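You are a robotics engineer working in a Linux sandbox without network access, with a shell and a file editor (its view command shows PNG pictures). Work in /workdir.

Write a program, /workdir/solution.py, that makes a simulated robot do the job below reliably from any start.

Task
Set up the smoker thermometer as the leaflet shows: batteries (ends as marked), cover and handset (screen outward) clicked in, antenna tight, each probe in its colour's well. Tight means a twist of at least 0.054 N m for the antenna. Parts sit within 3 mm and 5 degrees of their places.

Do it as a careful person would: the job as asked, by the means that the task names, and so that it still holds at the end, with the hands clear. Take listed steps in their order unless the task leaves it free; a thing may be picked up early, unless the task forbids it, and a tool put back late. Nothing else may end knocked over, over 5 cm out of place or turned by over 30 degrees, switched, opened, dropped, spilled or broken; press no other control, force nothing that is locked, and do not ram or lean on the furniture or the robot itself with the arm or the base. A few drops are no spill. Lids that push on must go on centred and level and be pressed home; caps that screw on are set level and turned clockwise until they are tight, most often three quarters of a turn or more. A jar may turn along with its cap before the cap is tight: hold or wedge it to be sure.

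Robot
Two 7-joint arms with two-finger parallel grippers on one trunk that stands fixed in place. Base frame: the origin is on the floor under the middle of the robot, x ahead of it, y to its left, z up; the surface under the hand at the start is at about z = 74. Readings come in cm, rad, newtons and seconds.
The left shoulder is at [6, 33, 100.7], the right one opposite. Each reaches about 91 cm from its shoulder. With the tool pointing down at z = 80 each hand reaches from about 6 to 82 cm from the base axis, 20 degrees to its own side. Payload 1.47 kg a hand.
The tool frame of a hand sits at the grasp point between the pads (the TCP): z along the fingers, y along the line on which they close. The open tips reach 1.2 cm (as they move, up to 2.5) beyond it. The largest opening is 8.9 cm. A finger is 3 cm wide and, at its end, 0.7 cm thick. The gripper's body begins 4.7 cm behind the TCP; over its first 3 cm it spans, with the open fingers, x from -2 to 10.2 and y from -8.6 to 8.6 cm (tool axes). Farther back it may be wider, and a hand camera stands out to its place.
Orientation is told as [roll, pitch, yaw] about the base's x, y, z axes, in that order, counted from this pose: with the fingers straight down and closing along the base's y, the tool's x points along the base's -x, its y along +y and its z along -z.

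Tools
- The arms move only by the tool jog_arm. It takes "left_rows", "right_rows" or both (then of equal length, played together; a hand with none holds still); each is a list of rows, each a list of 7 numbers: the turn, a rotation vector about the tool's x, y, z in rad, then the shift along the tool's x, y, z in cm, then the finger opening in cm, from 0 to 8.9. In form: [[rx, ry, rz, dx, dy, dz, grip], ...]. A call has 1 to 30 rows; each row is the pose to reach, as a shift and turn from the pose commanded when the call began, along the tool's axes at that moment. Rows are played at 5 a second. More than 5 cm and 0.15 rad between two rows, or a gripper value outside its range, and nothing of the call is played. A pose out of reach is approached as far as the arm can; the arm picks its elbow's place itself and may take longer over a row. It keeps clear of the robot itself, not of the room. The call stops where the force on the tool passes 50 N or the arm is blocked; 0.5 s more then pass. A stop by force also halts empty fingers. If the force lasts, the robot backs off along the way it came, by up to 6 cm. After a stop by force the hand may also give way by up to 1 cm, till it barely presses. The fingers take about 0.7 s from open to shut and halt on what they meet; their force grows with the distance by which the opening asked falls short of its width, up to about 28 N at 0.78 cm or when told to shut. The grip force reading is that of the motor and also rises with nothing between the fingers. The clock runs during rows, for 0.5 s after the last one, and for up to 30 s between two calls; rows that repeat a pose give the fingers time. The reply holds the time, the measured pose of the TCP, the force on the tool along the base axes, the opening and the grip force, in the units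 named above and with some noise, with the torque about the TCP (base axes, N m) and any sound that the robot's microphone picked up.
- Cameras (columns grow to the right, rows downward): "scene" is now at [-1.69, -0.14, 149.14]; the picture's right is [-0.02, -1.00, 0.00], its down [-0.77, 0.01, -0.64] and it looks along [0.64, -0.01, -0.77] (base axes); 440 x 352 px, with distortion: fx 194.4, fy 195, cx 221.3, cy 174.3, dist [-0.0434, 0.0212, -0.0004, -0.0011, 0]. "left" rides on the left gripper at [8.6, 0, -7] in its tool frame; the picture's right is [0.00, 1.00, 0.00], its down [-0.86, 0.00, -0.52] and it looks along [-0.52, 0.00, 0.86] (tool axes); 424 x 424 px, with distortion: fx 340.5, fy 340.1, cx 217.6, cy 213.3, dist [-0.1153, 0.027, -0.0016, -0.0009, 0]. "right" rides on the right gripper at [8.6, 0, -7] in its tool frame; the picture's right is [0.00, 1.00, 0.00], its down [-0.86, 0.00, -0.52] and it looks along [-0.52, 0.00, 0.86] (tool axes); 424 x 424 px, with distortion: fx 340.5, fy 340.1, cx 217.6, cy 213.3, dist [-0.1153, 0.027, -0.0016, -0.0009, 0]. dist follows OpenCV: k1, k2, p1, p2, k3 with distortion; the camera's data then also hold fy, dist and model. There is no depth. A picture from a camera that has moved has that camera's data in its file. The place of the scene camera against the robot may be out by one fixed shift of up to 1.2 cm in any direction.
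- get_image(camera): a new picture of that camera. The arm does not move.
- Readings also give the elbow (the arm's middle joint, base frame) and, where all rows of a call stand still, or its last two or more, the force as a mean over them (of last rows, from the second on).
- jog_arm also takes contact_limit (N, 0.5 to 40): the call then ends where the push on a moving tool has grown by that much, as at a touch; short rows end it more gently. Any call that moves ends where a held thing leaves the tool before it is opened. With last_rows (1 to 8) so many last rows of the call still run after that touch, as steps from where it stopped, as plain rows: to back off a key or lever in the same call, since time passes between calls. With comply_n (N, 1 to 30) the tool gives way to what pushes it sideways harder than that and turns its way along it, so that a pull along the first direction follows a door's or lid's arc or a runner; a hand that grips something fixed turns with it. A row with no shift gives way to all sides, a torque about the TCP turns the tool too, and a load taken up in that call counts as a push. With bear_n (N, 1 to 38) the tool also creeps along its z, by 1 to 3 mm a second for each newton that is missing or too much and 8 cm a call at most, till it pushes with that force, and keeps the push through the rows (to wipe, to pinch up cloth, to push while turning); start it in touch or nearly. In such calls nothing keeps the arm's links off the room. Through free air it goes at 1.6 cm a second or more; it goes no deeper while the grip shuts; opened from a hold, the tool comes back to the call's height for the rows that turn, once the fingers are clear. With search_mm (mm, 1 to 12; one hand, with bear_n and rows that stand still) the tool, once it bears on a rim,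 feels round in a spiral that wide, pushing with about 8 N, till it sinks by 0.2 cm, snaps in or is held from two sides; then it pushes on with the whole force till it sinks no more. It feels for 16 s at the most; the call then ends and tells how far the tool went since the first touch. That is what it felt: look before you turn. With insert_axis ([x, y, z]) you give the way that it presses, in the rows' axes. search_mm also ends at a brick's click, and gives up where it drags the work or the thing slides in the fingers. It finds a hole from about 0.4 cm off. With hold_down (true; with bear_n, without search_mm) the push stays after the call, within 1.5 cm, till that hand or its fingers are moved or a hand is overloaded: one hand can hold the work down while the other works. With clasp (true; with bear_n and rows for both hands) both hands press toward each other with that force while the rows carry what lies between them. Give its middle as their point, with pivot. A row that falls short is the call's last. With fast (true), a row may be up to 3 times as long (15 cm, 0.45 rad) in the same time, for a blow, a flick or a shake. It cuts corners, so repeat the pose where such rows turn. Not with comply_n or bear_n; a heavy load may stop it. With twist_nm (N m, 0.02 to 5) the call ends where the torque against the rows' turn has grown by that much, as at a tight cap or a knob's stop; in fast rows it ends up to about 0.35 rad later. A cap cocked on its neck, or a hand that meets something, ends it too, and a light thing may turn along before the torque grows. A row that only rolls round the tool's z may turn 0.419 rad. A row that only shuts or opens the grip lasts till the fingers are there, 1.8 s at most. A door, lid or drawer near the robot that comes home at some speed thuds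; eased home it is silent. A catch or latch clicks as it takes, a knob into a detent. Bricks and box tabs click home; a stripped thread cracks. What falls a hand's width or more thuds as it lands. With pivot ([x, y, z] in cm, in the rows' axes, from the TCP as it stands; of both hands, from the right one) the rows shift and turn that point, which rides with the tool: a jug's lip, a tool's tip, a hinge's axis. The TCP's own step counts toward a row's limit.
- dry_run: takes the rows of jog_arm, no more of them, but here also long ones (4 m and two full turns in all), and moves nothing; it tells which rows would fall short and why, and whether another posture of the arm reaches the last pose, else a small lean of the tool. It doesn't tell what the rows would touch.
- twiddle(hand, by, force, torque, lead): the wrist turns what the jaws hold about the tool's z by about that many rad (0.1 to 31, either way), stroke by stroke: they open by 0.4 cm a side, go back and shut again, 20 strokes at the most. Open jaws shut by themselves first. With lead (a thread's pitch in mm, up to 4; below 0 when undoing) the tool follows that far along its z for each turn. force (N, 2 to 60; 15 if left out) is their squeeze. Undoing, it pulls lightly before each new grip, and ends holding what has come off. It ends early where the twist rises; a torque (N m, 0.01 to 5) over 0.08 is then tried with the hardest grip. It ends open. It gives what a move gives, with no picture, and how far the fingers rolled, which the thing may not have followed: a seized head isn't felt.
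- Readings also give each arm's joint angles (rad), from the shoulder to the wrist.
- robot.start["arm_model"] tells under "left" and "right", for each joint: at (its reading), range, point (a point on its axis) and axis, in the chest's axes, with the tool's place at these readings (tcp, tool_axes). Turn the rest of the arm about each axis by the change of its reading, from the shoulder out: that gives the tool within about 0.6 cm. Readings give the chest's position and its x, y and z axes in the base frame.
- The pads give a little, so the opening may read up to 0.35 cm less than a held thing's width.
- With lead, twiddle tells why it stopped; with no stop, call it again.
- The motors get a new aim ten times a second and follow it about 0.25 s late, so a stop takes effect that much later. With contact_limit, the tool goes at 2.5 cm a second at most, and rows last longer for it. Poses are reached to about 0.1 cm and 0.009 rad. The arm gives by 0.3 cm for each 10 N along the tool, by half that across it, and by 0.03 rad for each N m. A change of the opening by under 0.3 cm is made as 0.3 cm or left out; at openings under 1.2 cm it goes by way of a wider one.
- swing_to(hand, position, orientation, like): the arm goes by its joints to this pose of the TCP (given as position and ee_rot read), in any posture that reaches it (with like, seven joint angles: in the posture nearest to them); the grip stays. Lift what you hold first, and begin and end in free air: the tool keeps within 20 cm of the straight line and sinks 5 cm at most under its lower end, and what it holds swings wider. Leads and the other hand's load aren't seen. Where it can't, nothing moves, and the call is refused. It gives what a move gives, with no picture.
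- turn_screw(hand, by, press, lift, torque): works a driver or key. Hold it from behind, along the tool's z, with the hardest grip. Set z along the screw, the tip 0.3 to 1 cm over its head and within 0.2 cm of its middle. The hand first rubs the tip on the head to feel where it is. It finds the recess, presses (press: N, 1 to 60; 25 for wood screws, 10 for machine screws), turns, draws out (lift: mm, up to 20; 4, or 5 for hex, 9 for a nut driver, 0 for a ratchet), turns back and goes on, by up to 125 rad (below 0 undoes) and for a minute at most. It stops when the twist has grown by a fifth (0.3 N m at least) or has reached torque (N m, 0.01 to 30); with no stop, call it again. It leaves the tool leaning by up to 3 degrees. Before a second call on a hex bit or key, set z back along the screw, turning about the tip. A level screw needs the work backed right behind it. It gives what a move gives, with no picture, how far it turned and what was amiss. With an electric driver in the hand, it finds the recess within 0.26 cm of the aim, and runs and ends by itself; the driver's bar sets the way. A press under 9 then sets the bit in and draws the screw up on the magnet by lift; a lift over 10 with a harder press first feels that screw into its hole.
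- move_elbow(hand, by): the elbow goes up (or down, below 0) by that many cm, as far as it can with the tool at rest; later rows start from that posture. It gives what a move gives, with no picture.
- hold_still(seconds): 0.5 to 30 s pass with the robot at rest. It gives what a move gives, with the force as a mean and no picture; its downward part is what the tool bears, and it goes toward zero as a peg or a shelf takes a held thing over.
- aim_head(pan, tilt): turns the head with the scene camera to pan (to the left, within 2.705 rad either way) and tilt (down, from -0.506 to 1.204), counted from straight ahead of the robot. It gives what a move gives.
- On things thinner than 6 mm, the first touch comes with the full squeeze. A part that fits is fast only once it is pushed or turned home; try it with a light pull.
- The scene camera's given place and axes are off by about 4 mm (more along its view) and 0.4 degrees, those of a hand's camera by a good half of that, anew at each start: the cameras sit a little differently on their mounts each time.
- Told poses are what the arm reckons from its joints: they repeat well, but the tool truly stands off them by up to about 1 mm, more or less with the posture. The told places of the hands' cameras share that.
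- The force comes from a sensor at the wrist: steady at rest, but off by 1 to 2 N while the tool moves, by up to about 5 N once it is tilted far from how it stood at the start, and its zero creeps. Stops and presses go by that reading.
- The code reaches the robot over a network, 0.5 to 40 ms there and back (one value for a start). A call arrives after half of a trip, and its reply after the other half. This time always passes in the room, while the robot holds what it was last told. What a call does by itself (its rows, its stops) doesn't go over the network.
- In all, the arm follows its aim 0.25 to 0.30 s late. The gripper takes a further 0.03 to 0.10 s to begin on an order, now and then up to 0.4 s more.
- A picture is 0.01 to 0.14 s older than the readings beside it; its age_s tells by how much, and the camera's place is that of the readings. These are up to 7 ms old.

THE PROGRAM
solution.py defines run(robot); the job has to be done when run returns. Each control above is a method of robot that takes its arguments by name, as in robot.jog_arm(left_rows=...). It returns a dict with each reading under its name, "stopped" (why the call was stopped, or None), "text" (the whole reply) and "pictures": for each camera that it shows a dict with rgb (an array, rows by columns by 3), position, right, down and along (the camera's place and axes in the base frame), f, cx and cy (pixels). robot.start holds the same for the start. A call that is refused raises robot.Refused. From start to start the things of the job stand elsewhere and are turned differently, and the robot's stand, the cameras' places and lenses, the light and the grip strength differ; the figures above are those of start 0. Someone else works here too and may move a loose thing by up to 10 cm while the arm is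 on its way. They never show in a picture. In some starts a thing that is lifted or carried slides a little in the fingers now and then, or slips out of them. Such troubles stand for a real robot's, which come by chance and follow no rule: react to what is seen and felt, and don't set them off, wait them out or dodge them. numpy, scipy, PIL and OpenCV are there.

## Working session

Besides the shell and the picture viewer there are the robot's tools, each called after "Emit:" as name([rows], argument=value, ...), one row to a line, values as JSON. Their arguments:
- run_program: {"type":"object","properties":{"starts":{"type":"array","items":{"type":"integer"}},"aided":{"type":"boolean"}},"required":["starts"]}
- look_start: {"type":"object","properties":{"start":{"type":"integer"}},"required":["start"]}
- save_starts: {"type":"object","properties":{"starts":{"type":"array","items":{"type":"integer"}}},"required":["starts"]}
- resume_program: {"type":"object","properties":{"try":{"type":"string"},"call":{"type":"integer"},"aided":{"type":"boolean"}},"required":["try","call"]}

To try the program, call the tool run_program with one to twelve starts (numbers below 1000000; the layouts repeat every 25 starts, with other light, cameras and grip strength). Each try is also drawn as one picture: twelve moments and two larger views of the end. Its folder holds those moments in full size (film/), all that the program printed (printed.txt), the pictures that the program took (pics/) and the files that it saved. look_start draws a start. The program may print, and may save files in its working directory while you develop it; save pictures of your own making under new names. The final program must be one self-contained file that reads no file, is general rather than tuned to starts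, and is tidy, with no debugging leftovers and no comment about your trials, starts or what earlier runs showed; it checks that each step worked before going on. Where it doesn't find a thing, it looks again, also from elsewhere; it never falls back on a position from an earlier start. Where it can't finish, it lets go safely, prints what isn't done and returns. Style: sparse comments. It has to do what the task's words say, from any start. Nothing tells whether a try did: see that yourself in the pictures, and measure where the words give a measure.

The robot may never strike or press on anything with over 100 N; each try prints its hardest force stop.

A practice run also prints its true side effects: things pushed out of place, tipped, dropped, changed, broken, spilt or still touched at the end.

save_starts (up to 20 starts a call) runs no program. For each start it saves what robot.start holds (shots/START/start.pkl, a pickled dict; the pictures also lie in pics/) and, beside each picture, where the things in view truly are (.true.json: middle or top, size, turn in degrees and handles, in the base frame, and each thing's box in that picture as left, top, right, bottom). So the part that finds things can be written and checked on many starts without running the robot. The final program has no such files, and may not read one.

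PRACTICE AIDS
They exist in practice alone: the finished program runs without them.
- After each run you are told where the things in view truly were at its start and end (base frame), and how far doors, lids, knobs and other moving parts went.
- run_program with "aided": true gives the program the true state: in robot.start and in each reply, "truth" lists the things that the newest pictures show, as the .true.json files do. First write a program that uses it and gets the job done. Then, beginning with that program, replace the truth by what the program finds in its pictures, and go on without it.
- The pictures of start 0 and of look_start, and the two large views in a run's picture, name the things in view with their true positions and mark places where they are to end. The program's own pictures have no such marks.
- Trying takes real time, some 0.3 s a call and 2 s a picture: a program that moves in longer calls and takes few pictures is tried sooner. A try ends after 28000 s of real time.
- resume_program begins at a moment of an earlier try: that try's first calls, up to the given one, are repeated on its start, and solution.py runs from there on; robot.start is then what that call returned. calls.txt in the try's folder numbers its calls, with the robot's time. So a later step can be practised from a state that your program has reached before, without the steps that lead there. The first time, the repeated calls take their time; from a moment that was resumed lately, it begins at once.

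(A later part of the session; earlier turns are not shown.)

```bash
cd /workdir && cat src/a_geometry.py src/b_models.py src/c_arm.py
```

```text
"""Sets up the smoker thermometer: batteries, cover, antenna, probes, handset.

Lengths are in cm. Poses are 4x4 matrices. The dock's and the board's frames have their origin on
the board's top under the dock's middle, x toward the well tower and y toward the battery bay.
"""
from collections import namedtuple
from functools import lru_cache
from itertools import product

import cv2
import numpy as np
from scipy.spatial.transform import Rotation

X, Y, Z = np.eye(3)
DOWN = np.diag([-1.0, 1.0, -1.0])
DEG = np.pi / 180
TABLE_Z = 74.0


class Trouble(Exception):
    """A step did not work."""


class Slipped(Trouble):
    """A held part left the fingers."""


class DockMoved(Trouble):
    """The dock has to be looked for anew."""


class Lost(Trouble):
    """A part was looked for everywhere in vain."""


# ---------------------------------------------------------------- geometry

def unit(v):
    return v / (np.linalg.norm(v, axis=-1, keepdims=True) + 1e-12)


def rot(v):
    return cv2.Rodrigues(np.asarray(v, float))[0]


def rotvec(R):
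    return Rotation.from_matrix(R[:3, :3]).as_rotvec()


def pose(R=np.eye(3), p=(0, 0, 0)):
    T = np.eye(4)
    T[:3, :3], T[:3, 3] = R, p
    return T


def shift(p):
    return pose(p=p)


def raised(T, height):
    return shift(height * Z) @ T


def turn(v):
    return pose(rot(v))


def inv(T):
    return pose(T[:3, :3].T, -T[:3, :3].T @ T[:3, 3])


def apply(T, P):
    return np.asarray(P, float) @ T[:3, :3].T + T[:3, 3]


def frame(x, z, p):
    """The pose at p with exactly this x axis and a z axis as near to z as can be."""
    x = unit(np.asarray(x, float))
    y = unit(np.cross(z, x))
    return pose(np.c_[x, y, np.cross(x, y)], p)


def pointing_down(yaw, pitch=0.0, roll=0.0):
    return rot(yaw * Z) @ rot(pitch * Y) @ rot(roll * X) @ DOWN


def roll_pitch_yaw(T):
    yaw = heading(T[:3, :3] @ DOWN)
    R = rot(-yaw * Z) @ T[:3, :3] @ DOWN
    return [float(a) for a in (np.arctan2(-R[1, 2], R[1, 1]), np.arctan2(-R[2, 0], R[0, 0]), yaw)]


def heading(T):
    return np.arctan2(T[1, 0], T[0, 0])


def angle_between(A, B):
    return np.arccos(np.clip((np.trace(A[:3, :3].T @ B[:3, :3]) - 1) / 2, -1, 1))


def distance(A, B):
    return np.linalg.norm(A[:3, 3] - B[:3, 3])


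def lean(T):
    """How far a tool leans from pointing straight down."""
    return np.arccos(np.clip(-T[2, 2], -1, 1))


def boxes(*spans):
    """Boxes from (x0, x1, y0, y1, z0, z1); each is held as three axes, a middle and half sizes."""
    S = np.array(spans, float).reshape(-1, 3, 2)
    axes = np.broadcast_to(np.eye(3), (len(S), 3, 3))
    return np.concatenate([axes, S.mean(2)[:, None], abs(np.diff(S))[:, None, :, 0] / 2], 1)


def moved(T, B):
    out = B.copy()
    out[:, :4] = B[:, :4] @ T[:3, :3].T
    out[:, 3] += T[:3, 3]
    return out


def grown(B, margin):
    out = B.copy()
    out[:, 4] += margin
    return out


def corners(B):
    signs = np.array(list(product((-1, 1), repeat=3)))
    return B[:, None, 3] + (signs * B[:, None, 4]) @ B[:, :3]


def gap(A, B, far=4.0):
    """A lower bound on the distance between two sets of boxes, below 0 where they overlap."""
    d = B[None, :, 3] - A[:, None, 3]
    reach_a, reach_b = (abs(S[:, :3] * S[:, 4, :, None]).sum(1) for S in (A, B))
    i, j = np.nonzero((abs(d) - reach_a[:, None] - reach_b[None]).max(2) < far)
    if not len(i):
        return far
    a, b = A[i], B[j]
    crossed = unit(np.cross(a[:, :3, None], b[:, None, :3]).reshape(-1, 9, 3) + 1e-6 * Z)
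    axes = np.concatenate([a[:, :3], b[:, :3], crossed], 1)
    apart = abs(axes @ d[i, j][:, :, None])
    for s in (a, b):
        apart -= abs(axes @ s[:, :3].transpose(0, 2, 1)) @ s[:, 4, :, None]
    return min(far, apart.max(1).min())


def ray_hits(origins, directions, B):
    """How far each ray runs till it enters each box and till it leaves it."""
    o = np.einsum('bij,nbj->nbi', B[:, :3], np.atleast_2d(origins)[:, None] - B[:, 3])
    d = np.einsum('bij,nj->nbi', B[:, :3], np.atleast_2d(directions))
    d = np.where(abs(d) < 1e-9, 1e-9, d)
    a, b = (-B[:, 4] - o) / d, (B[:, 4] - o) / d
    return np.minimum(a, b).max(2), np.maximum(a, b).min(2)


def hidden(P, eye, B):
    P = np.atleast_2d(P)
    enter, leave = ray_hits(P, unit(eye - P), B)
    way = np.linalg.norm(eye - P, axis=1)[:, None]
    return ((leave > np.maximum(enter, 0) + 0.08) & (enter < way)).any(1)


# ---------------------------------------------------------------- shapes

OPEN = 8.9


def tip_reach(width):
    """How far the fingertips stand beyond the TCP."""
    return np.sqrt(5.5 ** 2 - (width / 2 - 0.9) ** 2) - 3.0


@lru_cache(256)
def gripper(wide, narrow=None):
    """Boxes round the gripper while its opening goes from wide to narrow."""
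    narrow = wide if narrow is None else narrow
    tip, back = tip_reach(narrow), tip_reach(wide)
    spans = [(-2, 3.2, -5.3, 5.3, -7.7, -4.7), (-3.8, 3.8, -5.3, 5.3, -15, -7.7), (-4.3, 4.3, -4.3, 4.3, -22, -15),
             (7.5, 11.4, -1.6, 1.6, -9.8, -6.1), (3.2, 9, -1.2, 1.2, -12.5, -8), (-5.7, -3.2, -1.8, 1.8, -11.7, -7.8)]
    for s in (-1, 1):
        inner, outer = s * narrow / 2, s * wide / 2
        spans += [(-1.5, 1.5, inner, outer + s * 0.7, back - 1.2, tip),
                  (-1.5, 1.5, inner, outer + s * 1.3, back - 4.3, tip - 1.2),
                  (-1, 1, inner, outer + s * 3, back - 6, tip - 4.3),
                  (-0.8, 0.8, inner, s * (5.5 + 0.4 * wide), -8, -3.3)]
    return boxes(*spans)


BOARD_THICKNESS = 1.2
DECK, TOWER_TOP = 2.8, 10.5
SLOTS, BAY_Y, BAY_FLOOR = (2.7, -2.7, 0.0), 4.5, 1.2
WELLS = {colour: np.array([4.3, -1.45 - 2.9 * i, TOWER_TOP])
         for i, colour in enumerate(('red', 'yellow', 'green', 'blue'))}
STUD = np.array([4.0, 9.8, DECK])
POCKET = np.array([-3.0, -5.85, DECK])

DOCK_BASE = boxes((-6, 6, -11.5, 1.9, 0, DECK), (-6, 6, 7.15, 11.5, 0, DECK), (-6, -4.6, 1.9, 7.15, 0, DECK),
                  (4.6, 6, 1.9, 7.15, 0, DECK), (-6, 6, 1.9, 7.15, 0, BAY_FLOOR))
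DOCK_TOP = boxes((2.58, 6, -11.5, -0.05, DECK, TOWER_TOP), (-4.38, -1.65, -9.1, -2.6, DECK, 4.33),
                 (3.75, 4.25, 9.55, 10.05, DECK, 3.7))
WELL_MARKS = {colour: boxes((x - 1.3, x + 1.3, y - 1.3, y + 1.3, z - 0.1, z), (2.5, 2.6, y - 1, y + 1, 8.4, 10.2))
              for colour, (x, y, z) in WELLS.items()}
FLOORS = boxes((-12, 12, -31, 31, -BOARD_THICKNESS, 0), (-150, 150, -150, 150, -20, -BOARD_THICKNESS))
WALLS = boxes((-150, 150, 65, 150, -20, 150), (38, 150, -150, 150, -20, 150), (17, 150, -150, 150, 70, 150))
FIXTURES = boxes((3.1, 5.9, -30.2, -14.9, 0, 9.15), (6.7, 10.3, 15.7, 19.3, 0, 1.3),
                 (-5.5, -4.7, -24, -18, 0, 1), (-8.3, -7.5, -24, -18, 0, 1),
                 *[(x - 1.1, x + 1.1, y - 0.22, y + 0.22, 0, 1.3) for x in (-7.1, -2.1, 2.9) for y in (15.6, 19.4)])

# The leaflet's frame lies under its ridge; its printed side faces -x.
LEAFLET_FACE = frame([0, -1, 0], [-26.5, 0, 9.65], [-4.825, 0, 13.25])
LEAFLET = np.vstack([moved(LEAFLET_FACE, boxes((-21, 21, -14.1, 14.1, -6, 0))), boxes((0, 9.65, -21, 21, 0, 26.5))])

# Where to look for loose parts, and where to lay one down, in the board's frame.
AREAS = [(-3, 25), (11, 10), (-4, -23), (-14, 2), (-20, 26), (-20, -26), (14, 32), (12, -14), (0, 46), (0, -46),
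         (-28, 0)]
RESTING_PLACES = [(-20, y) for y in (0, 8, -8, 16, -16, 24, -24)]

# Directions in RGB along which a piece stands out from its surroundings.
TONES = {'dark': (-1, -1, -1), 'light': (1, 1, 1), 'paper': (0, 0.3, 1),
         'red': (1, -0.6, -0.4), 'yellow': (0.15, 0.4, -1), 'green': (-0.6, 1, -0.4), 'blue': (-0.7, -0.1, 1),
         'orange': (0.6, -1, 0.3), 'any': (0, 0, 0), 'faint': (0, 0, 0), 'needle': (0, 0, 0)}
# Ranges of hue, saturation and value.
SHADES = {'red': [((-15, 0.42, 50), (10, 1, 999))], 'orange': [((10, 0.5, 45), (24.5, 1, 999))],
          'yellow': [((39, 0.62, 70), (70, 1, 999))], 'green': [((90, 0.25, 25), (170, 1, 999))],
          'blue': [((200, 0.35, 45), (245, 1, 999))], 'paper': [((-30, 0, 90), (330, 0.3, 999))],
          'dark': [((-30, 0, 0), (330, 0.36, 85)), ((-30, 0, 0), (330, 1, 42))]}

Piece = namedtuple('Piece', 'points tone normal mute spacing')
Band = namedtuple('Band', 'radius z0 z1 tone')
Body = namedtuple('Body', 'pieces blocks')


def solid(points, tone, mute=None, spacing=6):
    """A convex piece; edges between muted points are left out."""
    points = np.array(points, float).reshape(-1, 3)
    return Piece(points, tone, None, mute(points) if mute else np.zeros(len(points), bool), spacing)


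def block(span, tone, mute=None, spacing=6):
    return solid(corners(boxes(span)), tone, mute, spacing)


def patch(points, tone, normal=Z):
    return solid(points, tone)._replace(normal=normal)


def ring(radius, middle, n=24):
    angles = np.arange(n) * 2 * np.pi / n
    return middle + radius * np.c_[np.cos(angles), np.sin(angles), 0 * angles]


def lathe(*profile):
    return np.vstack([ring(radius, z * Z) for radius, z in profile])


def chamfered(B, by):
    return np.vstack([corners(grown(B, -inset))[0] for inset in by * (1 - np.eye(3))])


def oblong(x0, x1, y0, y1, z):
    return [(x, y, z) for x in (x0, x1) for y in (y0, y1)]


def dock_body(bay_open=True):
    pieces = [block((-6, 6, -11.5, 11.5, 0.3, DECK), 'dark', lambda P: P[:, 2] < 1, 12),
              block((2.58, 6, -11.5, -0.05, DECK, TOWER_TOP), 'dark', None, 12)]
    for colour, well in WELLS.items():
        square = [(2.58, well[1] + y, z) for y in (-0.93, 0.93) for z in (8.49, 10.16)]
        pieces += [patch(ring(1.26, well), colour), patch(square, colour, -X)]
    if bay_open:
        pieces += [patch(oblong(x - 0.53, x + 0.53, 2.8, 6.3, BAY_FLOOR), 'light') for x in SLOTS]
        pieces.append(patch(oblong(-4.6, 4.6, 1.9, 7.15, DECK), 'dark'))
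    return Body(pieces, np.vstack([DOCK_BASE, DOCK_TOP]))


def fingers(width):
    return grown(gripper(width)[6:], 0.2)


# ---------------------------------------------------------------- arms

class Chain:
    """Kinematics of one arm."""

    def __init__(self, model, chest):
        self.rest = np.array(model['at'])
        self.low, self.high = np.array(model['range']).T + [[0.02], [-0.02]]
        self.points = apply(chest, model['point'])
        self.axes = unit(np.array(model['axis']) @ chest[:3, :3].T)
        axes = Rotation.from_matrix(np.array(model['tool_axes']).T).as_matrix()
        self.tool = chest @ pose(axes, model['tcp'])
        shoulder, elbow, wrist = self.points[[0, 3, 5]]
        self.shoulder = shoulder
        self.length = np.linalg.norm(elbow - shoulder) + np.linalg.norm(wrist - elbow)
        offset = apply(inv(self.tool), wrist)
        self.wrist_back, self.wrist_out = -offset[2], np.hypot(*offset[:2])

    def forward(self, q):
        R, p = np.eye(3), np.zeros(3)
        axes, points = np.empty((2, 7, 3))
        for i in range(7):
            axes[i], points[i] = R @ self.axes[i], R @ self.points[i] + p
            R = R @ rot(self.axes[i] * (q[i] - self.rest[i]))
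            p = points[i] - R @ self.points[i]
        T = pose(R, p) @ self.tool
        return T, np.vstack([np.cross(axes, T[:3, 3] - points).T, 20 * axes.T]), points

    def inverse(self, q, goal, steps=25):
        for _ in range(steps):
            T, J, _ = self.forward(q)
            miss = np.r_[goal[:3, 3] - T[:3, 3], 20 * rotvec(goal @ inv(T))]
            if np.linalg.norm(miss) < 0.02:
                break
            dq = J.T @ np.linalg.solve(J @ J.T + 0.5 * np.eye(6), miss)
            q = np.clip(q + dq * min(1, 0.5 / abs(dq).max()), self.low, self.high)
        return q, np.linalg.norm(miss)

    def slack(self, T):
        """How much farther the arm could stretch with the tool at T."""
        d = apply(inv(T), self.shoulder)
        return self.length - np.hypot(np.hypot(*d[:2]) - self.wrist_out, d[2] + self.wrist_back)

    def guess(self, T):
        d = T[:3, 3] - 20 * T[:3, 2] - self.shoulder
        bearing = np.arctan2(d[1], d[0])
        x = rot(np.cross(T[:3, 2], -Z)) @ T[:3, 0]
        roll = (np.arctan2(x[1], x[0]) - bearing + np.pi) % (2 * np.pi) - np.pi
        sense = np.sign(self.axes[0, 2])
        return np.array([bearing * sense, 0.3, 0, 1.5, 0, 1.2, -roll * sense])

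    def posture(self, T):
        """Joint angles for T with the elbow up, or None."""
        if self.slack(T) < 0.8:
            return None
        seed = self.guess(T)
        for roll in (seed[6], -seed[6] if abs(seed[6]) > 2 else 0):
            q = self.inverse(np.r_[seed[:6], np.clip(roll, -2.7, 2.7)], T)[0]
            for _ in range(4):
                idle = np.linalg.svd(self.forward(q)[1])[2][-1]
                if abs(idle[2]) > 0.15 and abs(q[2]) > 0.02:
                    q = self.inverse(q - idle * np.clip(q[2] / idle[2], -0.4, 0.4), T)[0]
            q, miss = self.inverse(q, T)
            if miss < 0.1:
                return q
        return None

    def links(self, q):
        """Boxes round the forearm and the wrist."""
        points = self.forward(q)[2]
        out = []
        for a, b in ((points[3], points[5]), (points[5], points[6])):
            span = boxes((-4, np.linalg.norm(b - a) + 4, -5, 5, -5, 5))
            out.append(moved(frame(b - a, Z + 0.01 * X, a), span))
        return np.vstack(out)


class Arm:
    def __init__(self, bot, side):
        self.bot, self.side = bot, side
        start = bot.last
        chest = pose(np.array(start['chest axes']).T, start['chest position'])
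        self.chain = Chain(start['arm_model'][side], chest)
        self.aim = self.pose
        self.grip = OPEN
        self.part = self.gripped = self.gripped_width = None
        self.camera = inv(self.pose) @ camera_pose(start['pictures'][side])
        self.gains = np.ones(3)
        self.home = pose(pointing_down(np.pi), self.chain.shoulder + [24, 0.24 * self.chain.shoulder[1], 8])

    def read(self, name):
        return np.array(self.bot.last[f'{self.side}_{name}'], float)

    @property
    def pose(self):
        roll, pitch, yaw = self.read('ee_rot')
        return pose(pointing_down(yaw, pitch, roll), self.read('position'))

    @property
    def width(self):
        return float(self.read('grip_width'))

    @property
    def joints(self):
        return self.read('joint angles')

    def solids(self, T):
        load = moved(self.part.held, self.part.shape) if self.part else boxes()
        return moved(T, np.vstack([gripper(round(self.width, 1)), load]))

    def command(self, name, **arguments):
        reply = self.bot.call(name, **arguments)
        if self.part and reply['stopped'] and 'as was asked' not in reply['stopped']:
            self.bot.call('hold_still', seconds=0.5)
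        if self.part and abs(self.width - self.gripped) > 0.5:
            self.aim = self.pose
            raise Slipped(f'the {self.part.name} slipped')
        return reply

    def play(self, poses, **options):
        """Runs through the poses; tells whether it got to the end."""
        for k in range(0, len(poses), 30):
            batch, origin = poses[k:k + 30], self.aim
            rows = [[*rotvec(T), *T[:3, 3], self.grip] for T in inv(origin) @ np.array(batch)]
            reply = self.command('jog_arm', **{f'{self.side}_rows': np.array(rows).tolist()}, **options)
            self.aim = batch[-1]
            if 'out of reach' in reply['text']:
                self.aim = self.pose
                return False
            if reply['stopped']:
                way, now = self.aim[:3, 3] - origin[:3, 3], self.pose
                if 'contact_limit' in options and angle_between(origin, self.aim) < 0.01:
                    along = unit(way) * (unit(way) @ (now[:3, 3] - origin[:3, 3]))
                    self.aim = shift(along) @ origin
                else:
                    self.aim = now
                return False
        return True

    def line(self, goal, step=2.5, rest=0, **options):
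        start = self.aim
        way, spin = goal[:3, 3] - start[:3, 3], rotvec(goal @ inv(start))
        n = int(max(1, np.ceil(np.linalg.norm(way) / step), np.ceil(np.linalg.norm(spin) / 0.12)))
        poses = [pose(rot(spin * u) @ start[:3, :3], start[:3, 3] + way * u) for u in np.arange(1, n + 1) / n]
        return self.play(poses + [goal] * rest, **options)

    def exactly(self, goal):
        """The aim that brings the tool to a near goal, given how far it stands off its present aim."""
        return goal @ inv(self.pose) @ self.aim

    def step(self, way, **options):
        return self.line(shift(way) @ self.aim, **options)

    def touch(self, goal, force=2.5, step=0.2):
        """Moves to the goal unless it meets something, twice at the same place; tells whether it did."""
        met = None
        for _ in range(4):
            if self.line(goal, step, contact_limit=force):
                return False
            if met is not None and distance(met, self.pose) < 0.15:
                break
            met = self.pose
        return True

    def lower(self, depth):
        """Goes down, slowly at both ends, till it meets something; tells whether it did."""
        stages = [(1.4, 0.2), (depth - 2.6, 0.45), (1.2, 0.2)] if depth > 3.5 else [(depth, 0.2)]
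        return any(self.touch(raised(self.aim, -way), 2.5 if step < 0.3 else 3.5, step) for way, step in stages)

    def back_off(self, way=4.5):
        self.line(self.aim @ shift(-way * Z), step=1.2)

    def set_grip(self, width):
        if width != self.grip:
            self.grip = width
            self.play([self.aim])

    def press(self, force, depth):
        """Pushes down, yielding sideways, till a click, that force or that depth; tells whether it clicked."""
        start, origin, zero = self.aim, self.pose, self.read('force')
        outward = unit((start[:3, 3] - self.chain.shoulder) * [1, 1, 0])
        offset, clicks = np.zeros(3), self.bot.clicks
        for _ in range(14):
            felt, gone = self.read('force') - zero, (self.pose - origin)[:3, 3]
            if felt[2] > force - 1 or -gone[2] > depth or np.hypot(*gone[:2]) > 0.35 or self.bot.clicks > clicks:
                break
            more = min(force - felt[2] + 0.5, 6 if felt[2] > 1.5 else 4)
            offset += [0.03 * felt[0], 0.03 * felt[1], -0.07 * more]
            # The arm's give carries the tool outward under load.
            creep = 0.026 * (max(felt[2], 0) + (more if felt[2] > 1.5 else more / 2))
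            self.play([shift(offset - creep * outward) @ start] * 3)
        self.line(pose(start[:3, :3], self.pose[:3, 3]), rest=1)
        return self.bot.clicks > clicks

    def feel_round(self):
        """Bears lightly on a rim and circles till the held part sinks in."""
        self.command('jog_arm', **{f'{self.side}_rows': [[0, 0, 0, 0, 0, 0, self.grip]] * 2}, bear_n=4, search_mm=4,
                     insert_axis=(-self.aim[2, :3]).tolist())
        self.aim = pose(self.aim[:3, :3], self.pose[:3, 3])

    def drag(self, way):
        """Bears lightly on what lies under the fingertips and draws it along."""
        self.lower(1.2)
        self.line(shift(way) @ self.aim, step=0.3, bear_n=4)
        self.aim = self.pose

    def joint_path(self, q0, q1):
        n = int(max(2, np.ceil(abs(q1 - q0)[:6].max() / 0.05), np.ceil(abs(q1 - q0)[6] / 0.1)))
        return q0 + (q1 - q0) * np.linspace(0, 1, n + 1)[:, None]

    def clearance(self, qs, obstacles):
        return min(gap(np.vstack([self.solids(self.chain.forward(q)[0]), self.chain.links(q)]), obstacles)
                   for q in qs)

    def swing(self, goal, q, splits=4):
        """Goes straight by the joints, in shorter legs if the whole way is refused."""
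        try:
            reply = self.command('swing_to', hand=self.side, position=goal[:3, 3].tolist(),
                                 orientation=roll_pitch_yaw(goal), like=q.tolist())
        except self.bot.robot.Refused:
            half = (self.joints + q) / 2
            legs = ((self.chain.forward(half)[0], half), (goal, q))
            return splits > 0 and all(self.swing(*leg, splits - 1) for leg in legs)
        self.aim = self.pose if reply['stopped'] else goal
        return not reply['stopped']

    def above(self, T, rise, level):
        """T raised, drawn in as far as the reach needs, and with the tool upright if level."""
        R = T[:3, :3]
        if level:
            tilt = np.cross(R[:, 2], -Z)
            R = rot(unit(tilt) * np.arccos(np.clip(-R[2, 2], -1, 1))) @ R
        out = pose(R, T[:3, 3] + rise * Z)
        inward = unit((self.chain.shoulder - T[:3, 3]) * [1, 1, 0])
        for _ in range(30):
            if self.chain.slack(out) > 1.5:
                break
            out = shift(inward) @ out
        return out

    def travel(self, goal):
        """Goes to the goal through free air."""
        self.bot.make_room(self)
        if distance(goal, self.aim) < 2.5 and angle_between(goal, self.aim) < 0.15:
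            self.line(self.exactly(goal), step=0.8, rest=1)
            return
        obstacles = self.bot.obstacles(self)
        q_goal = self.chain.posture(goal)
        if q_goal is None:
            raise Trouble('a pose is out of reach')
        routes = [(0, 0, False), (0, 5, False), (5, 0, False), (5, 5, False), (11, 11, False),
                  (4, 4, True), (11, 11, True), (20, 20, True)]
        floor = self.aim[2, 3]
        for leave, arrive, level in routes:
            leave = leave and max(floor + leave - self.aim[2, 3], 0.1)
            stops = [self.above(T, rise, level) for T, rise in ((self.aim, leave), (goal, arrive)) if rise]
            qs = [self.joints] + [self.chain.posture(T) for T in stops] + [q_goal]
            if leave and not level:
                q, miss = self.chain.inverse(self.joints, stops[0])
                qs[1] = q if miss < 0.1 else qs[1]
            if any(q is None for q in qs):
                continue
            need = min(2.0, self.clearance([qs[0], qs[-1]], obstacles) - 0.3)
            if any(self.clearance(self.joint_path(a, b), obstacles) < need for a, b in zip(qs, qs[1:])):
                continue
            if all(self.swing(T, q) for T, q in zip(stops + [goal], qs[1:])):
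                return
        raise Trouble('found no free way for the arm')

    def picture(self):
        data = self.bot.robot.get_image(camera=self.side)['pictures'][self.side]
        return View(data, self)
```

```bash
cd /workdir && cat src/f_recognition.py src/g_world.py
```

```text
# ---------------------------------------------------------------- recognising things

PADS = 1.5 * Z
# How a part may move between the pads: down, sideways and by a swing; last, the camera's error across.
SLIDES = np.array([(sink, *aside, error) for sink, aside, error in product(
    np.arange(-3, 40) * 0.04, [(0, k * 0.025) for k in range(-20, 21)] + [(k * 0.05, 0) for k in range(-12, 13)],
    (0, -0.08, 0.08))])


def spot_dock(view):
    """The dock's pose, from the coloured wells, or None."""
    height = TABLE_Z + BOARD_THICKNESS + TOWER_TOP
    seen = {tone: [view.at_height(b[1], height)[0] for b in blobs(view.mask(tone), 20)[:12]] for tone in WELLS}
    best, most = None, 0.5
    for first, second in (('green', 'blue'), ('red', 'green')):
        for a, b, yaw in product(seen[first], seen[second], (0, -0.12, 0.12)):
            if abs(np.linalg.norm(a - b) - np.linalg.norm(WELLS[first] - WELLS[second])) < 0.7:
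                T = frame(rot(yaw * Z) @ np.cross(a - b, Z), Z, a) @ shift(-WELLS[first])
                T, counts = fit([view], dock_body(False), T, (2, 2, 0.002, 0.002, 0.002, 0.2), boxes(),
                                (14, 10, 6, 3, 2))
                if agreement(counts, 80) > most:
                    best, most = T, agreement(counts, 80)
    return best


def calibrate(arm, views, dock):
    """Fits the dock and the camera's seat on the hand to several pictures at once."""
    targets = [(v, dock_body(), moved(v.tool, fingers(v.width))) for v in views]

    def place(x):
        camera = arm.camera @ pose(rot(x[9:]), x[6:9])
        return [inv(v.tool @ camera) @ nudged(dock, x, dock) for v in views]

    spread = (1, 1, 0.002, 0.002, 0.002, 0.05, 0.4, 0.4, 0.6, 0.006, 0.006, 0.006)
    x, counts = align(targets, place, spread, (14, 10, 6, 3, 2, 2))
    if agreement(counts) < 0.6:
        raise Trouble('the dock looks different from different sides')
    arm.camera = arm.camera @ pose(rot(x[9:]), x[6:9])
    return nudged(dock, x, dock)


def balance(arm, views, dock):
    """Sets the camera's gains so that the dock's deck is a fixed grey."""
    P = apply(dock, list(product(np.linspace(-1, 2, 4), np.r_[-11:2, 8:12], [DECK])))
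    blocks = moved(dock, DOCK_TOP)
    arm.gains = arm.gains * 70 / np.median(np.vstack([v.colours(P)[v.sees(P, blocks)] for v in views]), 0)


def plus_side(views, dock, slot):
    """Which way along y the mark in a slot has its plus end: the end that is not green."""
    blocks, votes = moved(dock, np.vstack([DOCK_BASE, DOCK_TOP])), 0.0
    P = apply(dock, [(slot, y, BAY_FLOOR + 0.02) for y in (3.3, 5.75)])
    for view in views:
        votes += (view.sees(P, blocks) * (2 * view.shows(view.mask('green'), P) - 1)) @ [1, -1]
    return 1 if votes > 0 else -1


def spot_leaflet(views, board):
    """The pose of the leaflet that stands behind the board, or None."""
    def rim(by):
        foot = [(x, -14.1 + by, 0) for x in np.linspace(-20, 20, 21)]
        return apply(LEAFLET_FACE, foot + [(s * (21 - by), y, 0) for s in (1, -1) for y in range(-13, -6)])

    tries = np.array([board @ pose(rot(yaw * DEG * Z), (x, y, -BOARD_THICKNESS)) for x, y, yaw in product(
        np.arange(22.5, 38, 0.7), np.arange(-16, 17, 1.0), range(-14, 15, 2))])
    blocks, scores = moved(board, np.vstack([FLOORS[:1], DOCK_TOP, FIXTURES])), np.zeros(len(tries))
    for view in views:
        usable = ~view.paint(blocks)
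        paper = view.mask('paper') & usable
        inside, outside = (rim(by) @ tries[:, :3, :3].transpose(0, 2, 1) + tries[:, None, :3, 3] for by in (0.6, -0.8))
        both = view.within(view.project(inside)) & view.within(view.project(outside))
        scores += (both * view.shows(paper, inside) * view.shows(usable & ~paper, outside)).sum(1)
    tent = [(x, y, z) for y in (-21, 21) for x, z in ((-9.65, 0), (9.65, 0), (0, 26.5))]
    T, counts = fit(views, Body([solid(tent, 'paper')], boxes()), tries[scores.argmax()],
                    (1, 1, 0.002, 0.002, 0.002, 0.05), blocks)
    return T if counts[:, 1].sum() > 25 else None


def overlap(part, T, sightings):
    """How well the core's outline covers the patches that were seen."""
    shared = whole = 0
    for view, blob, usable in sightings:
        covered = view.hull(apply(T, part.core)) & usable
        shared += np.count_nonzero(covered & blob)
        whole += np.count_nonzero(covered | blob)
    return shared / max(whole, 1)


def mismatch(part, T, views, blocks):
    """How far the colours at a part's marks are from what they should be."""
    misses = []
    for view in views:
        points, normals, colours = map(np.array, zip(*part.marks))
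        P = apply(T, points)
        facing = (normals @ T[:3, :3].T * unit(view.pose[:3, 3] - P)).sum(1) > 0.3
        rgb = view.colours(P)
        dimness = 1 - rgb.max(1) / (1.2 * view.colours(apply(T, [part.middle])).max() + 1)
        miss = abs(rgb / (rgb.sum(1, keepdims=True) + 1) - colours).sum(1) + 0.3 * np.maximum(dimness, 0)
        misses += list(np.minimum(miss, 0.4)[facing & view.sees(P, blocks)])
    return np.mean(misses) if misses else 0.15


def likeness(part, T, counts, views, blocks):
    """From 0 to 1: how well both the edges and the tone bear out a fitted pose."""
    P = apply(T, part.middle + np.vstack([k * (part.core - part.middle) for k in (0.3, 0.55, 0.8)]))
    tones = np.concatenate([v.shows(filled(v.mask(part.tone)), P)[v.sees(P, blocks)] for v in views])
    return agreement(counts) * min(1, 1.2 * tones.sum() / max(len(tones), 5))


def rough_poses(part, views, usable, spot, radius):
    """Poses that roughly explain the patches of the part's tone near a spot."""
    size, options = np.ptp(part.core, axis=0).max(), []
    for view, mask in zip(views, usable):
        eye = view.pose[:3, 3]
        patches = blobs(view.mask(part.tone) & mask, 40)[:12]
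        whole = np.sort(np.ptp(part.core, axis=0))[1:].prod() * (view.focal[0] / np.linalg.norm(spot - eye)) ** 2
        patches += [half for blob, _, area in patches if 1.3 < area / whole < 3 for half in halves(blob)]
        found = [(view, blob, mask, view.rays(middle)[0]) for blob, middle, _ in patches]
        options.append([f for f in found if np.linalg.norm(np.cross(f[3], spot - eye)) < radius + size / 2])
    pairs = []
    for seen in product(*options):
        point, miss = crossing([f[0].pose[:3, 3] for f in seen], [f[3] for f in seen])
        if miss < 0.4 + size / 6 and point[2] > TABLE_Z - 1.5:
            pairs.append((np.linalg.norm(point - spot), point, [f[:3] for f in seen]))
    poses = []
    for (_, point, sightings), rest in product(sorted(pairs, key=lambda p: p[0])[:5], part.rests):
        under = -((corners(part.shape) - part.middle) @ rest[2]).min()
        points = [point] + [np.mean([view.at_height(view.project(point), floor + under)[0] for view in views], 0)
                            for floor in TABLE_Z + np.cumsum([0, BOARD_THICKNESS, DECK])]
        yaws = [0] if part.round and rest[2, 2] > 0.99 else range(0, 180, 12)
        tries = [pose(rot(yaw * DEG * Z) @ rest, p) @ shift(-part.middle) for yaw in yaws for p in points]
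        poses.append(max(((overlap(part, T, sightings), T) for T in tries), key=lambda p: p[0]))
    return [T for score, T in sorted(poses, key=lambda p: -p[0])[:4] if score > 0.3]


def refine(part, T, views, blocks, reaches, spread):
    """The fitted pose of a loose part and its likeness."""
    pivot = shift(apply(T, part.middle))
    if part.round and T[2, 2] > 0.995:
        spread = (*spread[:3], 0.003, 0.003, 0.003)
    pieces = [p._replace(tone='faint') if part.faint and p.tone == 'dark' else p for p in part.body.pieces]
    T, counts = fit(views, Body(pieces, part.body.blocks), T, spread, blocks, reaches, pivot)
    return part.levelled(T), likeness(part, T, counts, views, blocks)


def settled(part, T, view, blocks, floors):
    """The pose laid exactly flat where it nearly rests on a floor, and then fitted to one close picture."""
    middle, P = apply(T, part.middle), corners(part.shape).reshape(-1, 3)
    up = np.eye(3)[abs(T[2, :3]).argmax()] * np.sign(T[2, abs(T[2, :3]).argmax()])
    flat = shift(middle) @ turn(np.cross(T[:3, :3] @ up, Z)) @ shift(-middle) @ T
    for floor in floors[:, 3, 2] + floors[:, 4, 2]:
        F = raised(flat, floor - apply(flat, P)[:, 2].min())
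        lift = apply(F, P)[:, 2] - apply(T, P)[:, 2]
        if -0.22 < lift.min() and lift.max() < 0.42:
            T = F
    return refine(part, T, [view], blocks, (3, 2), (0.05, 0.05, 0.001, 0.0003, 0.0003, 0.02))[0]


def afloat(part, T, blocks, floors):
    """From 0 to 1: how far a pose is from resting on something."""
    return np.clip(abs(gap(moved(T, part.shape), np.vstack([blocks, floors]))) - 0.15, 0, 1)


def best_flip(part, T, views, blocks, floors):
    """The likeliest of the poses that share the core's outline, and its likeness."""
    results = []
    for k, flip in enumerate(part.flips):
        F, score = refine(part, T @ flip, views, blocks, (6, 3, 2), (0.4, 0.4, 0.4, 0.1, 0.1, 0.1))
        doubt = 4 * mismatch(part, F, views, blocks) if part.marks else 0.5 * afloat(part, F, blocks, floors)
        results.append((score - doubt + 0.06 * F[2, 2] - 0.01 * k, F, score))
    return max(results, key=lambda r: r[0])[1:]


def recognise(part, views, spot, radius, guesses, blocks, ground, lookalikes):
    """The pose of the part near the spot, or None."""
    def possible(T):
        return min(gap(moved(T, part.shape[:1]), ground), gap(moved(T, part.shape), ground[:2])) > -0.5

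    fits = [refine(part, T, views, blocks, (6, 4, 2), (0.4, 0.4, 0.2, 0.1, 0.1, 0.1)) for T in guesses]
    fits = [(F, score) for (F, score), T in zip(fits, guesses) if score > 0.62 and distance(F, T) < 1 and possible(F)]
    guessed = len(fits)
    if max([score for _, score in fits], default=0) < 0.88:
        usable = [~view.paint(lookalikes) for view in views]
        others = [refine(part, T @ flip, views, blocks, (14, 9, 5, 3, 2), spread)
                  for T in rough_poses(part, views, usable, spot, radius)
                  for flip in part.flips[:1 if part.marks else None]
                  for spread in ((1, 1, 1, 0.25, 0.25, 0.25), (1, 1, 0.02, 0.002, 0.002, 0.25))]
        fits += [(F, score - 0.05 - 0.2 * afloat(part, F, blocks, ground)) for F, score in others if possible(F)]
    if not fits:
        return None
    k = np.argmax([score for _, score in fits])
    if k < guessed and not part.marks:
        return fits[k][0]
    T, score = best_flip(part, fits[k][0], views, blocks, ground)
    return T if score > 0.52 and possible(T) else None


def held_pose(part, view, blocks):
    """A large held part's pose in the tool's frame from that hand's own picture, or None."""
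    C = inv(view.arm.camera) @ part.held
    E = outline(view, part.body, C, moved(inv(view.pose), np.vstack([blocks, moved(view.tool, fingers(view.width))])))
    if len(E) < 20:
        return None
    E[:, 3] = 0
    uv, normal, s, drop = steps(view, 32 * np.sqrt(view.rgb), E, C, 45)
    peaks = np.clip((drop - 3) / 12, 0, 1) * (drop >= np.roll(drop, 1, 1)) * (drop >= np.roll(drop, -1, 1))
    strength = np.max([np.roll(peaks, k, 1) * (1 - (k / 9) ** 2) for k in range(-8, 9)], 0)
    down = unit(-view.tool[2, :3] * [1, 0, 1])
    R = Rotation.from_rotvec(np.outer(SLIDES[:, 2], Y)).as_matrix()
    p = PADS - R @ PADS + SLIDES[:, [0, 1, 3]] @ [down, np.cross(Y, down), Y]
    P = apply(part.held, E[:, 0]) @ R.transpose(0, 2, 1) + p[:, None]
    across = ((view.pixels(apply(inv(view.arm.camera), P)) - uv) * normal).sum(2)
    support = np.mean([np.interp(d, s, row, 0, 0) for d, row in zip(across.T, strength)], 0)
    k = np.argmax(support - (SLIDES != 0) @ [0.08, 0.1, 0.15, 0] - abs(SLIDES) @ [0.12, 0.25, 0.8, 0.1])
    held_pose.info = (*SLIDES[k, :3], support[k], support[(SLIDES[:, :3] == 0).all(1)].max(), len(E))
    return pose(R[k], p[k] * [1, 0, 1]) @ part.held if support[k] > 0.5 else None


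def slid_pose(part, T, tool, views, blocks):
    """The pose, near T, to which a part has slid between the pads of a tool."""
    pads, fits = tool @ shift(PADS), []
    for swing, sink in product((0, 0.25, -0.25, 0.5, -0.5), (0, 0.8)):
        F, counts = fit(views, part.body, nudged(T, [0, 0, sink, 0, swing, 0], pads),
                        (0.6, 0.03, 0.6, 0.002, 0.15, 0.002), blocks, (14, 9, 5, 3, 2), pads)
        fits.append((likeness(part, F, counts, views, blocks) - 0.1 * angle_between(F, T), F))
    score, F = max(fits, key=lambda f: f[0])
    slid_pose.info = (score, distance(F, T), angle_between(F, T), *([mismatch(part, F @ flip, views, blocks) for flip in part.flips] if part.marks else []))
    if score < 0.45:
        raise Trouble(f"can't make out how the {part.name} lies in the fingers")
    if isinstance(part, Handset):
        F = min((F @ flip for flip in part.flips), key=lambda G: mismatch(part, G, views, blocks))
    return F


# ---------------------------------------------------------------- the room

class World:
    """The robot, what it knows of the room, and how it looks for things."""

    def __init__(self, robot):
        self.robot, self.last = robot, robot.start
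        self.arms = [Arm(self, 'left'), Arm(self, 'right')]
        self.dock = self.board = None
        self.leaflet = boxes()
        self.parts, self.views, self.bare_views = [], [], []
        self.clicks, self.bay_open, self.sharing = 0, True, False

    def call(self, name, **arguments):
        self.last = getattr(self.robot, name)(**arguments)
        heard = ' '.join(line for line in self.last['text'].splitlines() if line.startswith('heard'))
        self.clicks += 'snap' in heard or 'click' in heard
        return self.last

    def other(self, arm):
        return self.arms[arm is self.arms[0]]

    @property
    def floors(self):
        return moved(self.board, FLOORS)

    @property
    def ground(self):
        return np.vstack([self.floors, moved(self.dock, np.vstack([DOCK_BASE, DOCK_TOP[:1]]))])

    def loose(self, *without):
        known = [p for p in self.parts if p.place is not None and not p.holder and p not in without]
        return np.vstack([boxes()] + [moved(p.place, p.shape) for p in known])

    def fixed(self):
        return np.vstack([moved(self.dock, np.vstack([DOCK_BASE, DOCK_TOP])), moved(self.board, FIXTURES),
                          self.leaflet])

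    def solids(self, *without):
        return np.vstack([self.fixed(), self.loose(*without)])

    def obstacles(self, arm):
        if self.dock is None:
            return boxes((0, 150, -99, 99, 0, TABLE_Z + 16), (72, 150, -99, 99, 0, TABLE_Z + 28), (0, 150, 55, 99, 0, 200))
        other = self.other(arm)
        unseen = [moved(self.board @ shift(p.lead), boxes((-3, 3, -8, 8, -12, 2.5)))
                  for p in self.parts if p.pose is None]
        return np.vstack([self.solids(), self.floors, moved(self.board, WALLS), other.solids(other.aim), *unseen])

    def make_room(self, arm):
        other = self.other(arm)
        if not self.sharing and distance(other.aim, other.home) > 1:
            self.sharing = True
            try:
                other.travel(other.home)
            finally:
                self.sharing = False

    def viewpoints(self, arm, point, way, marks, unlike, facing):
        """Tool poses from which the point is seen from about that far, each with a cost."""
        blocks = boxes() if self.dock is None else self.solids()
        blocks = np.vstack([blocks] + [a.solids(a.aim) for a in self.arms if a.part])
        for yaw, pitch, farther in product(range(0, 360, 30), (-15, 0, 15, 30), (0, 6, 13)):
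            R = pointing_down(yaw * DEG, pitch * DEG)
            sight = R @ arm.camera[:3, :3] @ unit(np.array([0, -0.08, 1]))
            eye = point - (way + farther) * sight
            T = pose(R, eye - R @ arm.camera[:3, 3])
            if T[2, 3] > TABLE_Z + 16.5 and arm.chain.slack(T) > 1.5:
                apart = np.arccos([min(1, sight @ unit(point - v.pose[:3, 3])) for v in unlike])
                alike = np.interp(apart, (0, 0.25, 0.72), (1.5, 0.47, 0)).sum()
                covered = hidden(marks, eye, blocks).mean() if len(marks) else 0
                covered += 0 if facing is None else max(0, 0.7 + sight @ facing)
                effort = distance(T, arm.aim) / 40 + angle_between(T, arm.aim) / 5
                yield 8 * alike + 6 * covered + farther / 8 + np.arccos(-sight[2]) + effort, arm, T

    def look(self, point, way, marks=(), unlike=(), arms=None, facing=None):
        """A picture of the point that shows the marks, from another side than the views in unlike."""
        point = np.asarray(point, float)
        arms = arms or [arm for arm in self.arms if not arm.part]
        options = [o for arm in arms for o in self.viewpoints(arm, point, way, marks, unlike, facing)]
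        tries = 0
        for _, arm, T in sorted(options, key=lambda o: o[0]):
            self.make_room(arm)
            if gap(moved(T, gripper(OPEN)), self.obstacles(arm)) > 2.5 and arm.chain.posture(T) is not None:
                try:
                    arm.travel(T)
                except Trouble:
                    tries += 1
                    if tries < 12:
                        continue
                    break
                arm.set_grip(OPEN)
                self.views.append(arm.picture())
                return self.views[-1]
        raise Trouble('found no place to look from')

    def views_of(self, point, way, marks, count, unlike=(), facing=None):
        """Pictures of the marks from different sides, out of the recent ones where they will do."""
        chosen, blocks = [], self.solids()
        for view in sorted(self.views, key=lambda v: np.linalg.norm(v.pose[:3, 3] - point)):
            sight = unit(point - view.pose[:3, 3])
            if (len(chosen) < count and np.linalg.norm(point - view.pose[:3, 3]) < way + 9
                    and view.sees(marks, blocks).mean() > 0.9 and (facing is None or sight @ facing < -0.5)
                    and all(sight @ unit(point - v.pose[:3, 3]) < 0.85 for v in [*chosen, *unlike])):
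                chosen.append(view)
        while len(chosen) < count:
            chosen.append(self.look(point, way, marks, [*chosen, *unlike], facing=facing))
        return chosen

    def find_dock(self):
        spots = [(61, 0), (58, 18), (58, -18), (45, 0), (50, 35), (50, -35)]
        if self.dock is not None:
            spots.insert(0, self.dock[:2, 3])
        earlier = []
        for x, y in spots * 2:
            earlier.append(self.look((x, y, TABLE_Z + 2), 47, unlike=earlier[-len(spots):-len(spots) + 1]))
            dock = spot_dock(earlier[-1])
            if dock is not None:
                self.set_dock(dock)
                return
        raise Trouble('the dock is nowhere to be seen')

    def set_dock(self, dock):
        for part in self.parts:
            if part.done:
                part.place = dock @ inv(self.dock) @ part.place
        self.dock = dock

    def refit_dock(self, view, *hiding):
        blocks = np.vstack([self.loose(), *hiding])
        dock, counts = fit([view], dock_body(self.bay_open), self.dock, (0.5, 0.5, 0.002, 0.001, 0.001, 0.03),
                           blocks, (14, 8, 4, 2, 2))
        if counts[0, 0] > 40 and agreement(counts) < 0.5:
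            raise DockMoved('the dock is not where it was')
        self.set_dock(dock)

    def check_dock(self):
        try:
            self.refit_dock(self.dock_views(1)[0])
        except DockMoved:
            self.find_dock()
            self.refit_dock(self.dock_views(1)[0])

    def dock_views(self, count):
        marks = apply(self.dock, oblong(-5, 2, -10, 10, DECK + 0.2))
        return self.views_of(apply(self.dock, (0, 2, DECK)), 31, marks, count)

    def survey(self):
        """Finds the dock and the leaflet and tunes both cameras."""
        self.board = shift([0, 0, TABLE_Z + BOARD_THICKNESS])
        self.find_dock()
        self.board = self.dock
        self.leaflet = moved(self.board @ shift([24, 0, -BOARD_THICKNESS]), LEAFLET)
        for arm in sorted(self.arms, key=lambda a: a is not self.views[-1].arm):
            views = [v for v in self.views[-1:] if v.arm is arm]
            middle = apply(self.dock, (0, 0, 3))
            marks = apply(self.dock, [(x, 4.5, 1.3) for x in SLOTS] + [well + 0.1 * Z for well in WELLS.values()])
            for _ in range(3):
                views.append(self.look(middle, 28, marks, views[-2:], [arm]))
            self.set_dock(calibrate(arm, views, self.dock))
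            balance(arm, views, self.dock)
            self.board = self.dock
        wide = self.look(apply(self.board, (12, 0, 0)), 47, apply(self.board, [(15, y, 0) for y in (-15, 0, 15)]))
        leaflet = spot_leaflet([wide], self.board)
        if leaflet is None:
            leaflet = spot_leaflet(self.views, self.board)
        if leaflet is not None:
            self.leaflet = moved(leaflet, LEAFLET)

    def lookalikes(self, part, dock_too):
        """Boxes round the known things that may be taken for the part."""
        others = [p for p in self.parts if p.tone != part.tone and not isinstance(p, Handset)]
        on_dock = [WELL_MARKS[colour] for colour in WELLS if part.tone in (colour, 'orange')]
        on_dock += [boxes()] + [DOCK_BASE, DOCK_TOP] * dock_too
        return np.vstack([self.loose(part, *others), self.leaflet, moved(self.dock, np.vstack(on_dock))])

    def inspect(self, part, spot, guesses=()):
        """Looks closely at a spot; tells whether the part is there."""
        marks = spot + ring(np.ptp(part.core, axis=0)[:2].max() / 2 + 1.2, 1.2 * Z, 8)
        try:
            part.views, part.faint = self.views_of(spot, 27, marks, 2), False
        except Trouble:
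            return False
        part.place = recognise(part, part.views, spot, 4, guesses, self.solids(part), self.ground,
                               self.lookalikes(part, part.tone == 'dark'))
        return part.place is not None

    def inspect_dock(self, part):
        """Looks for a dark part on the dark dock, against earlier pictures; tells whether it is there."""
        if part.tone != 'dark' or not self.bare_views:
            return False
        part.views, part.faint, deck = [], True, apply(self.dock, DECK * Z)
        for before in self.bare_views:
            before.arm.travel(before.tool)
            before.arm.set_grip(OPEN)
            before.arm.line(before.arm.exactly(before.tool), rest=1)
            part.views.append(before.arm.picture())
            part.views[-1].keep_to_changes(before, deck[2])
        part.place = recognise(part, part.views, deck, 12, [], self.solids(part), self.ground, self.leaflet)
        return part.place is not None

    def leads(self, part, view, thorough):
        """The spots where a picture shows patches that may be the part."""
        sizes, eye = np.sort(np.ptp(part.core, axis=0)), view.pose[:3, 3]
        mask = view.mask(part.tone) & ~view.paint(self.lookalikes(part, part.tone == 'dark' or not thorough))
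        raised_places = grown(moved(self.board, FIXTURES[:1]), 1), grown(moved(self.dock, DOCK_TOP[:1]), 1)
        spots = []
        for _, middle, pixels in blobs(mask, 20):
            ray = view.rays(middle)
            enter, leave = ray_hits(eye, ray, np.vstack(raised_places))
            for spot in [view.at_height(middle, self.board[2, 3] + 0.8)[0], *(eye + np.outer(enter[enter < leave], ray))]:
                area = pixels * (np.linalg.norm(spot - eye) / view.focal[0]) ** 2 / (sizes[1] * sizes[2])
                if (0.1 if thorough else 0.25) < area < 2.6 and 24 < spot[0] < 92 and abs(spot[1]) < 66:
                    spots.append(spot)
        return sorted(spots, key=lambda s: np.hypot(*(s - apply(self.board, part.lead))[:2]))[:5]

    def scan(self, part, area, thorough, tried, unlike):
        """Looks over an area of the table, and closely at what may be the part."""
        point = apply(self.board, (*area, 0))
        unlike.append(self.views_of(point, 40, point + ring(6, 3.5 * Z, 8), 1, unlike[-1:])[0])
        for spot in self.leads(part, unlike[-1], thorough):
            if all(np.linalg.norm(spot - s) > 2.5 for s in tried):
                tried.append(spot)
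                if self.inspect(part, spot):
                    return True
        return False

    def lose(self, part):
        """Keeps of a part's place no more than a lead for the search."""
        part.lead = apply(inv(self.board) @ part.pose, part.middle)
        if part.holder:
            part.holder.part = None
        part.place = part.holder = None

    def find(self, part):
        """Looks for a part where it should be, then where it may have fallen, then all over the table."""
        groups = []
        if part.place is not None:
            groups.append([part.place])
            self.lose(part)
        lead = apply(self.board, part.lead)
        groups += [group for group in ([self.board @ T for T in part.stands], [self.dock @ part.seat])
                   if any(np.hypot(*(T[:2, 3] - lead[:2])) < 4 for T in group)]
        for group in groups + [[T] for g in groups if len(g) > 1 for T in g]:
            if self.inspect(part, np.mean([apply(T, part.middle) for T in group], 0), group):
                return
        if self.inspect_dock(part):
            return
        here = tuple(part.lead[:2])
        areas = sorted(AREAS, key=lambda area: np.linalg.norm(area - part.lead[:2]))
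        tried, earlier = [], {area: [] for area in [here] + areas}
        for thorough, some in ((False, [here] + areas[:2]), (True, [here]), (False, areas[2:]), (True, areas)):
            tried = [] if thorough else tried
            if any(self.scan(part, area, thorough, tried, earlier[area]) for area in some):
                return
        raise Lost(f'the {part.name} is nowhere to be seen')
```

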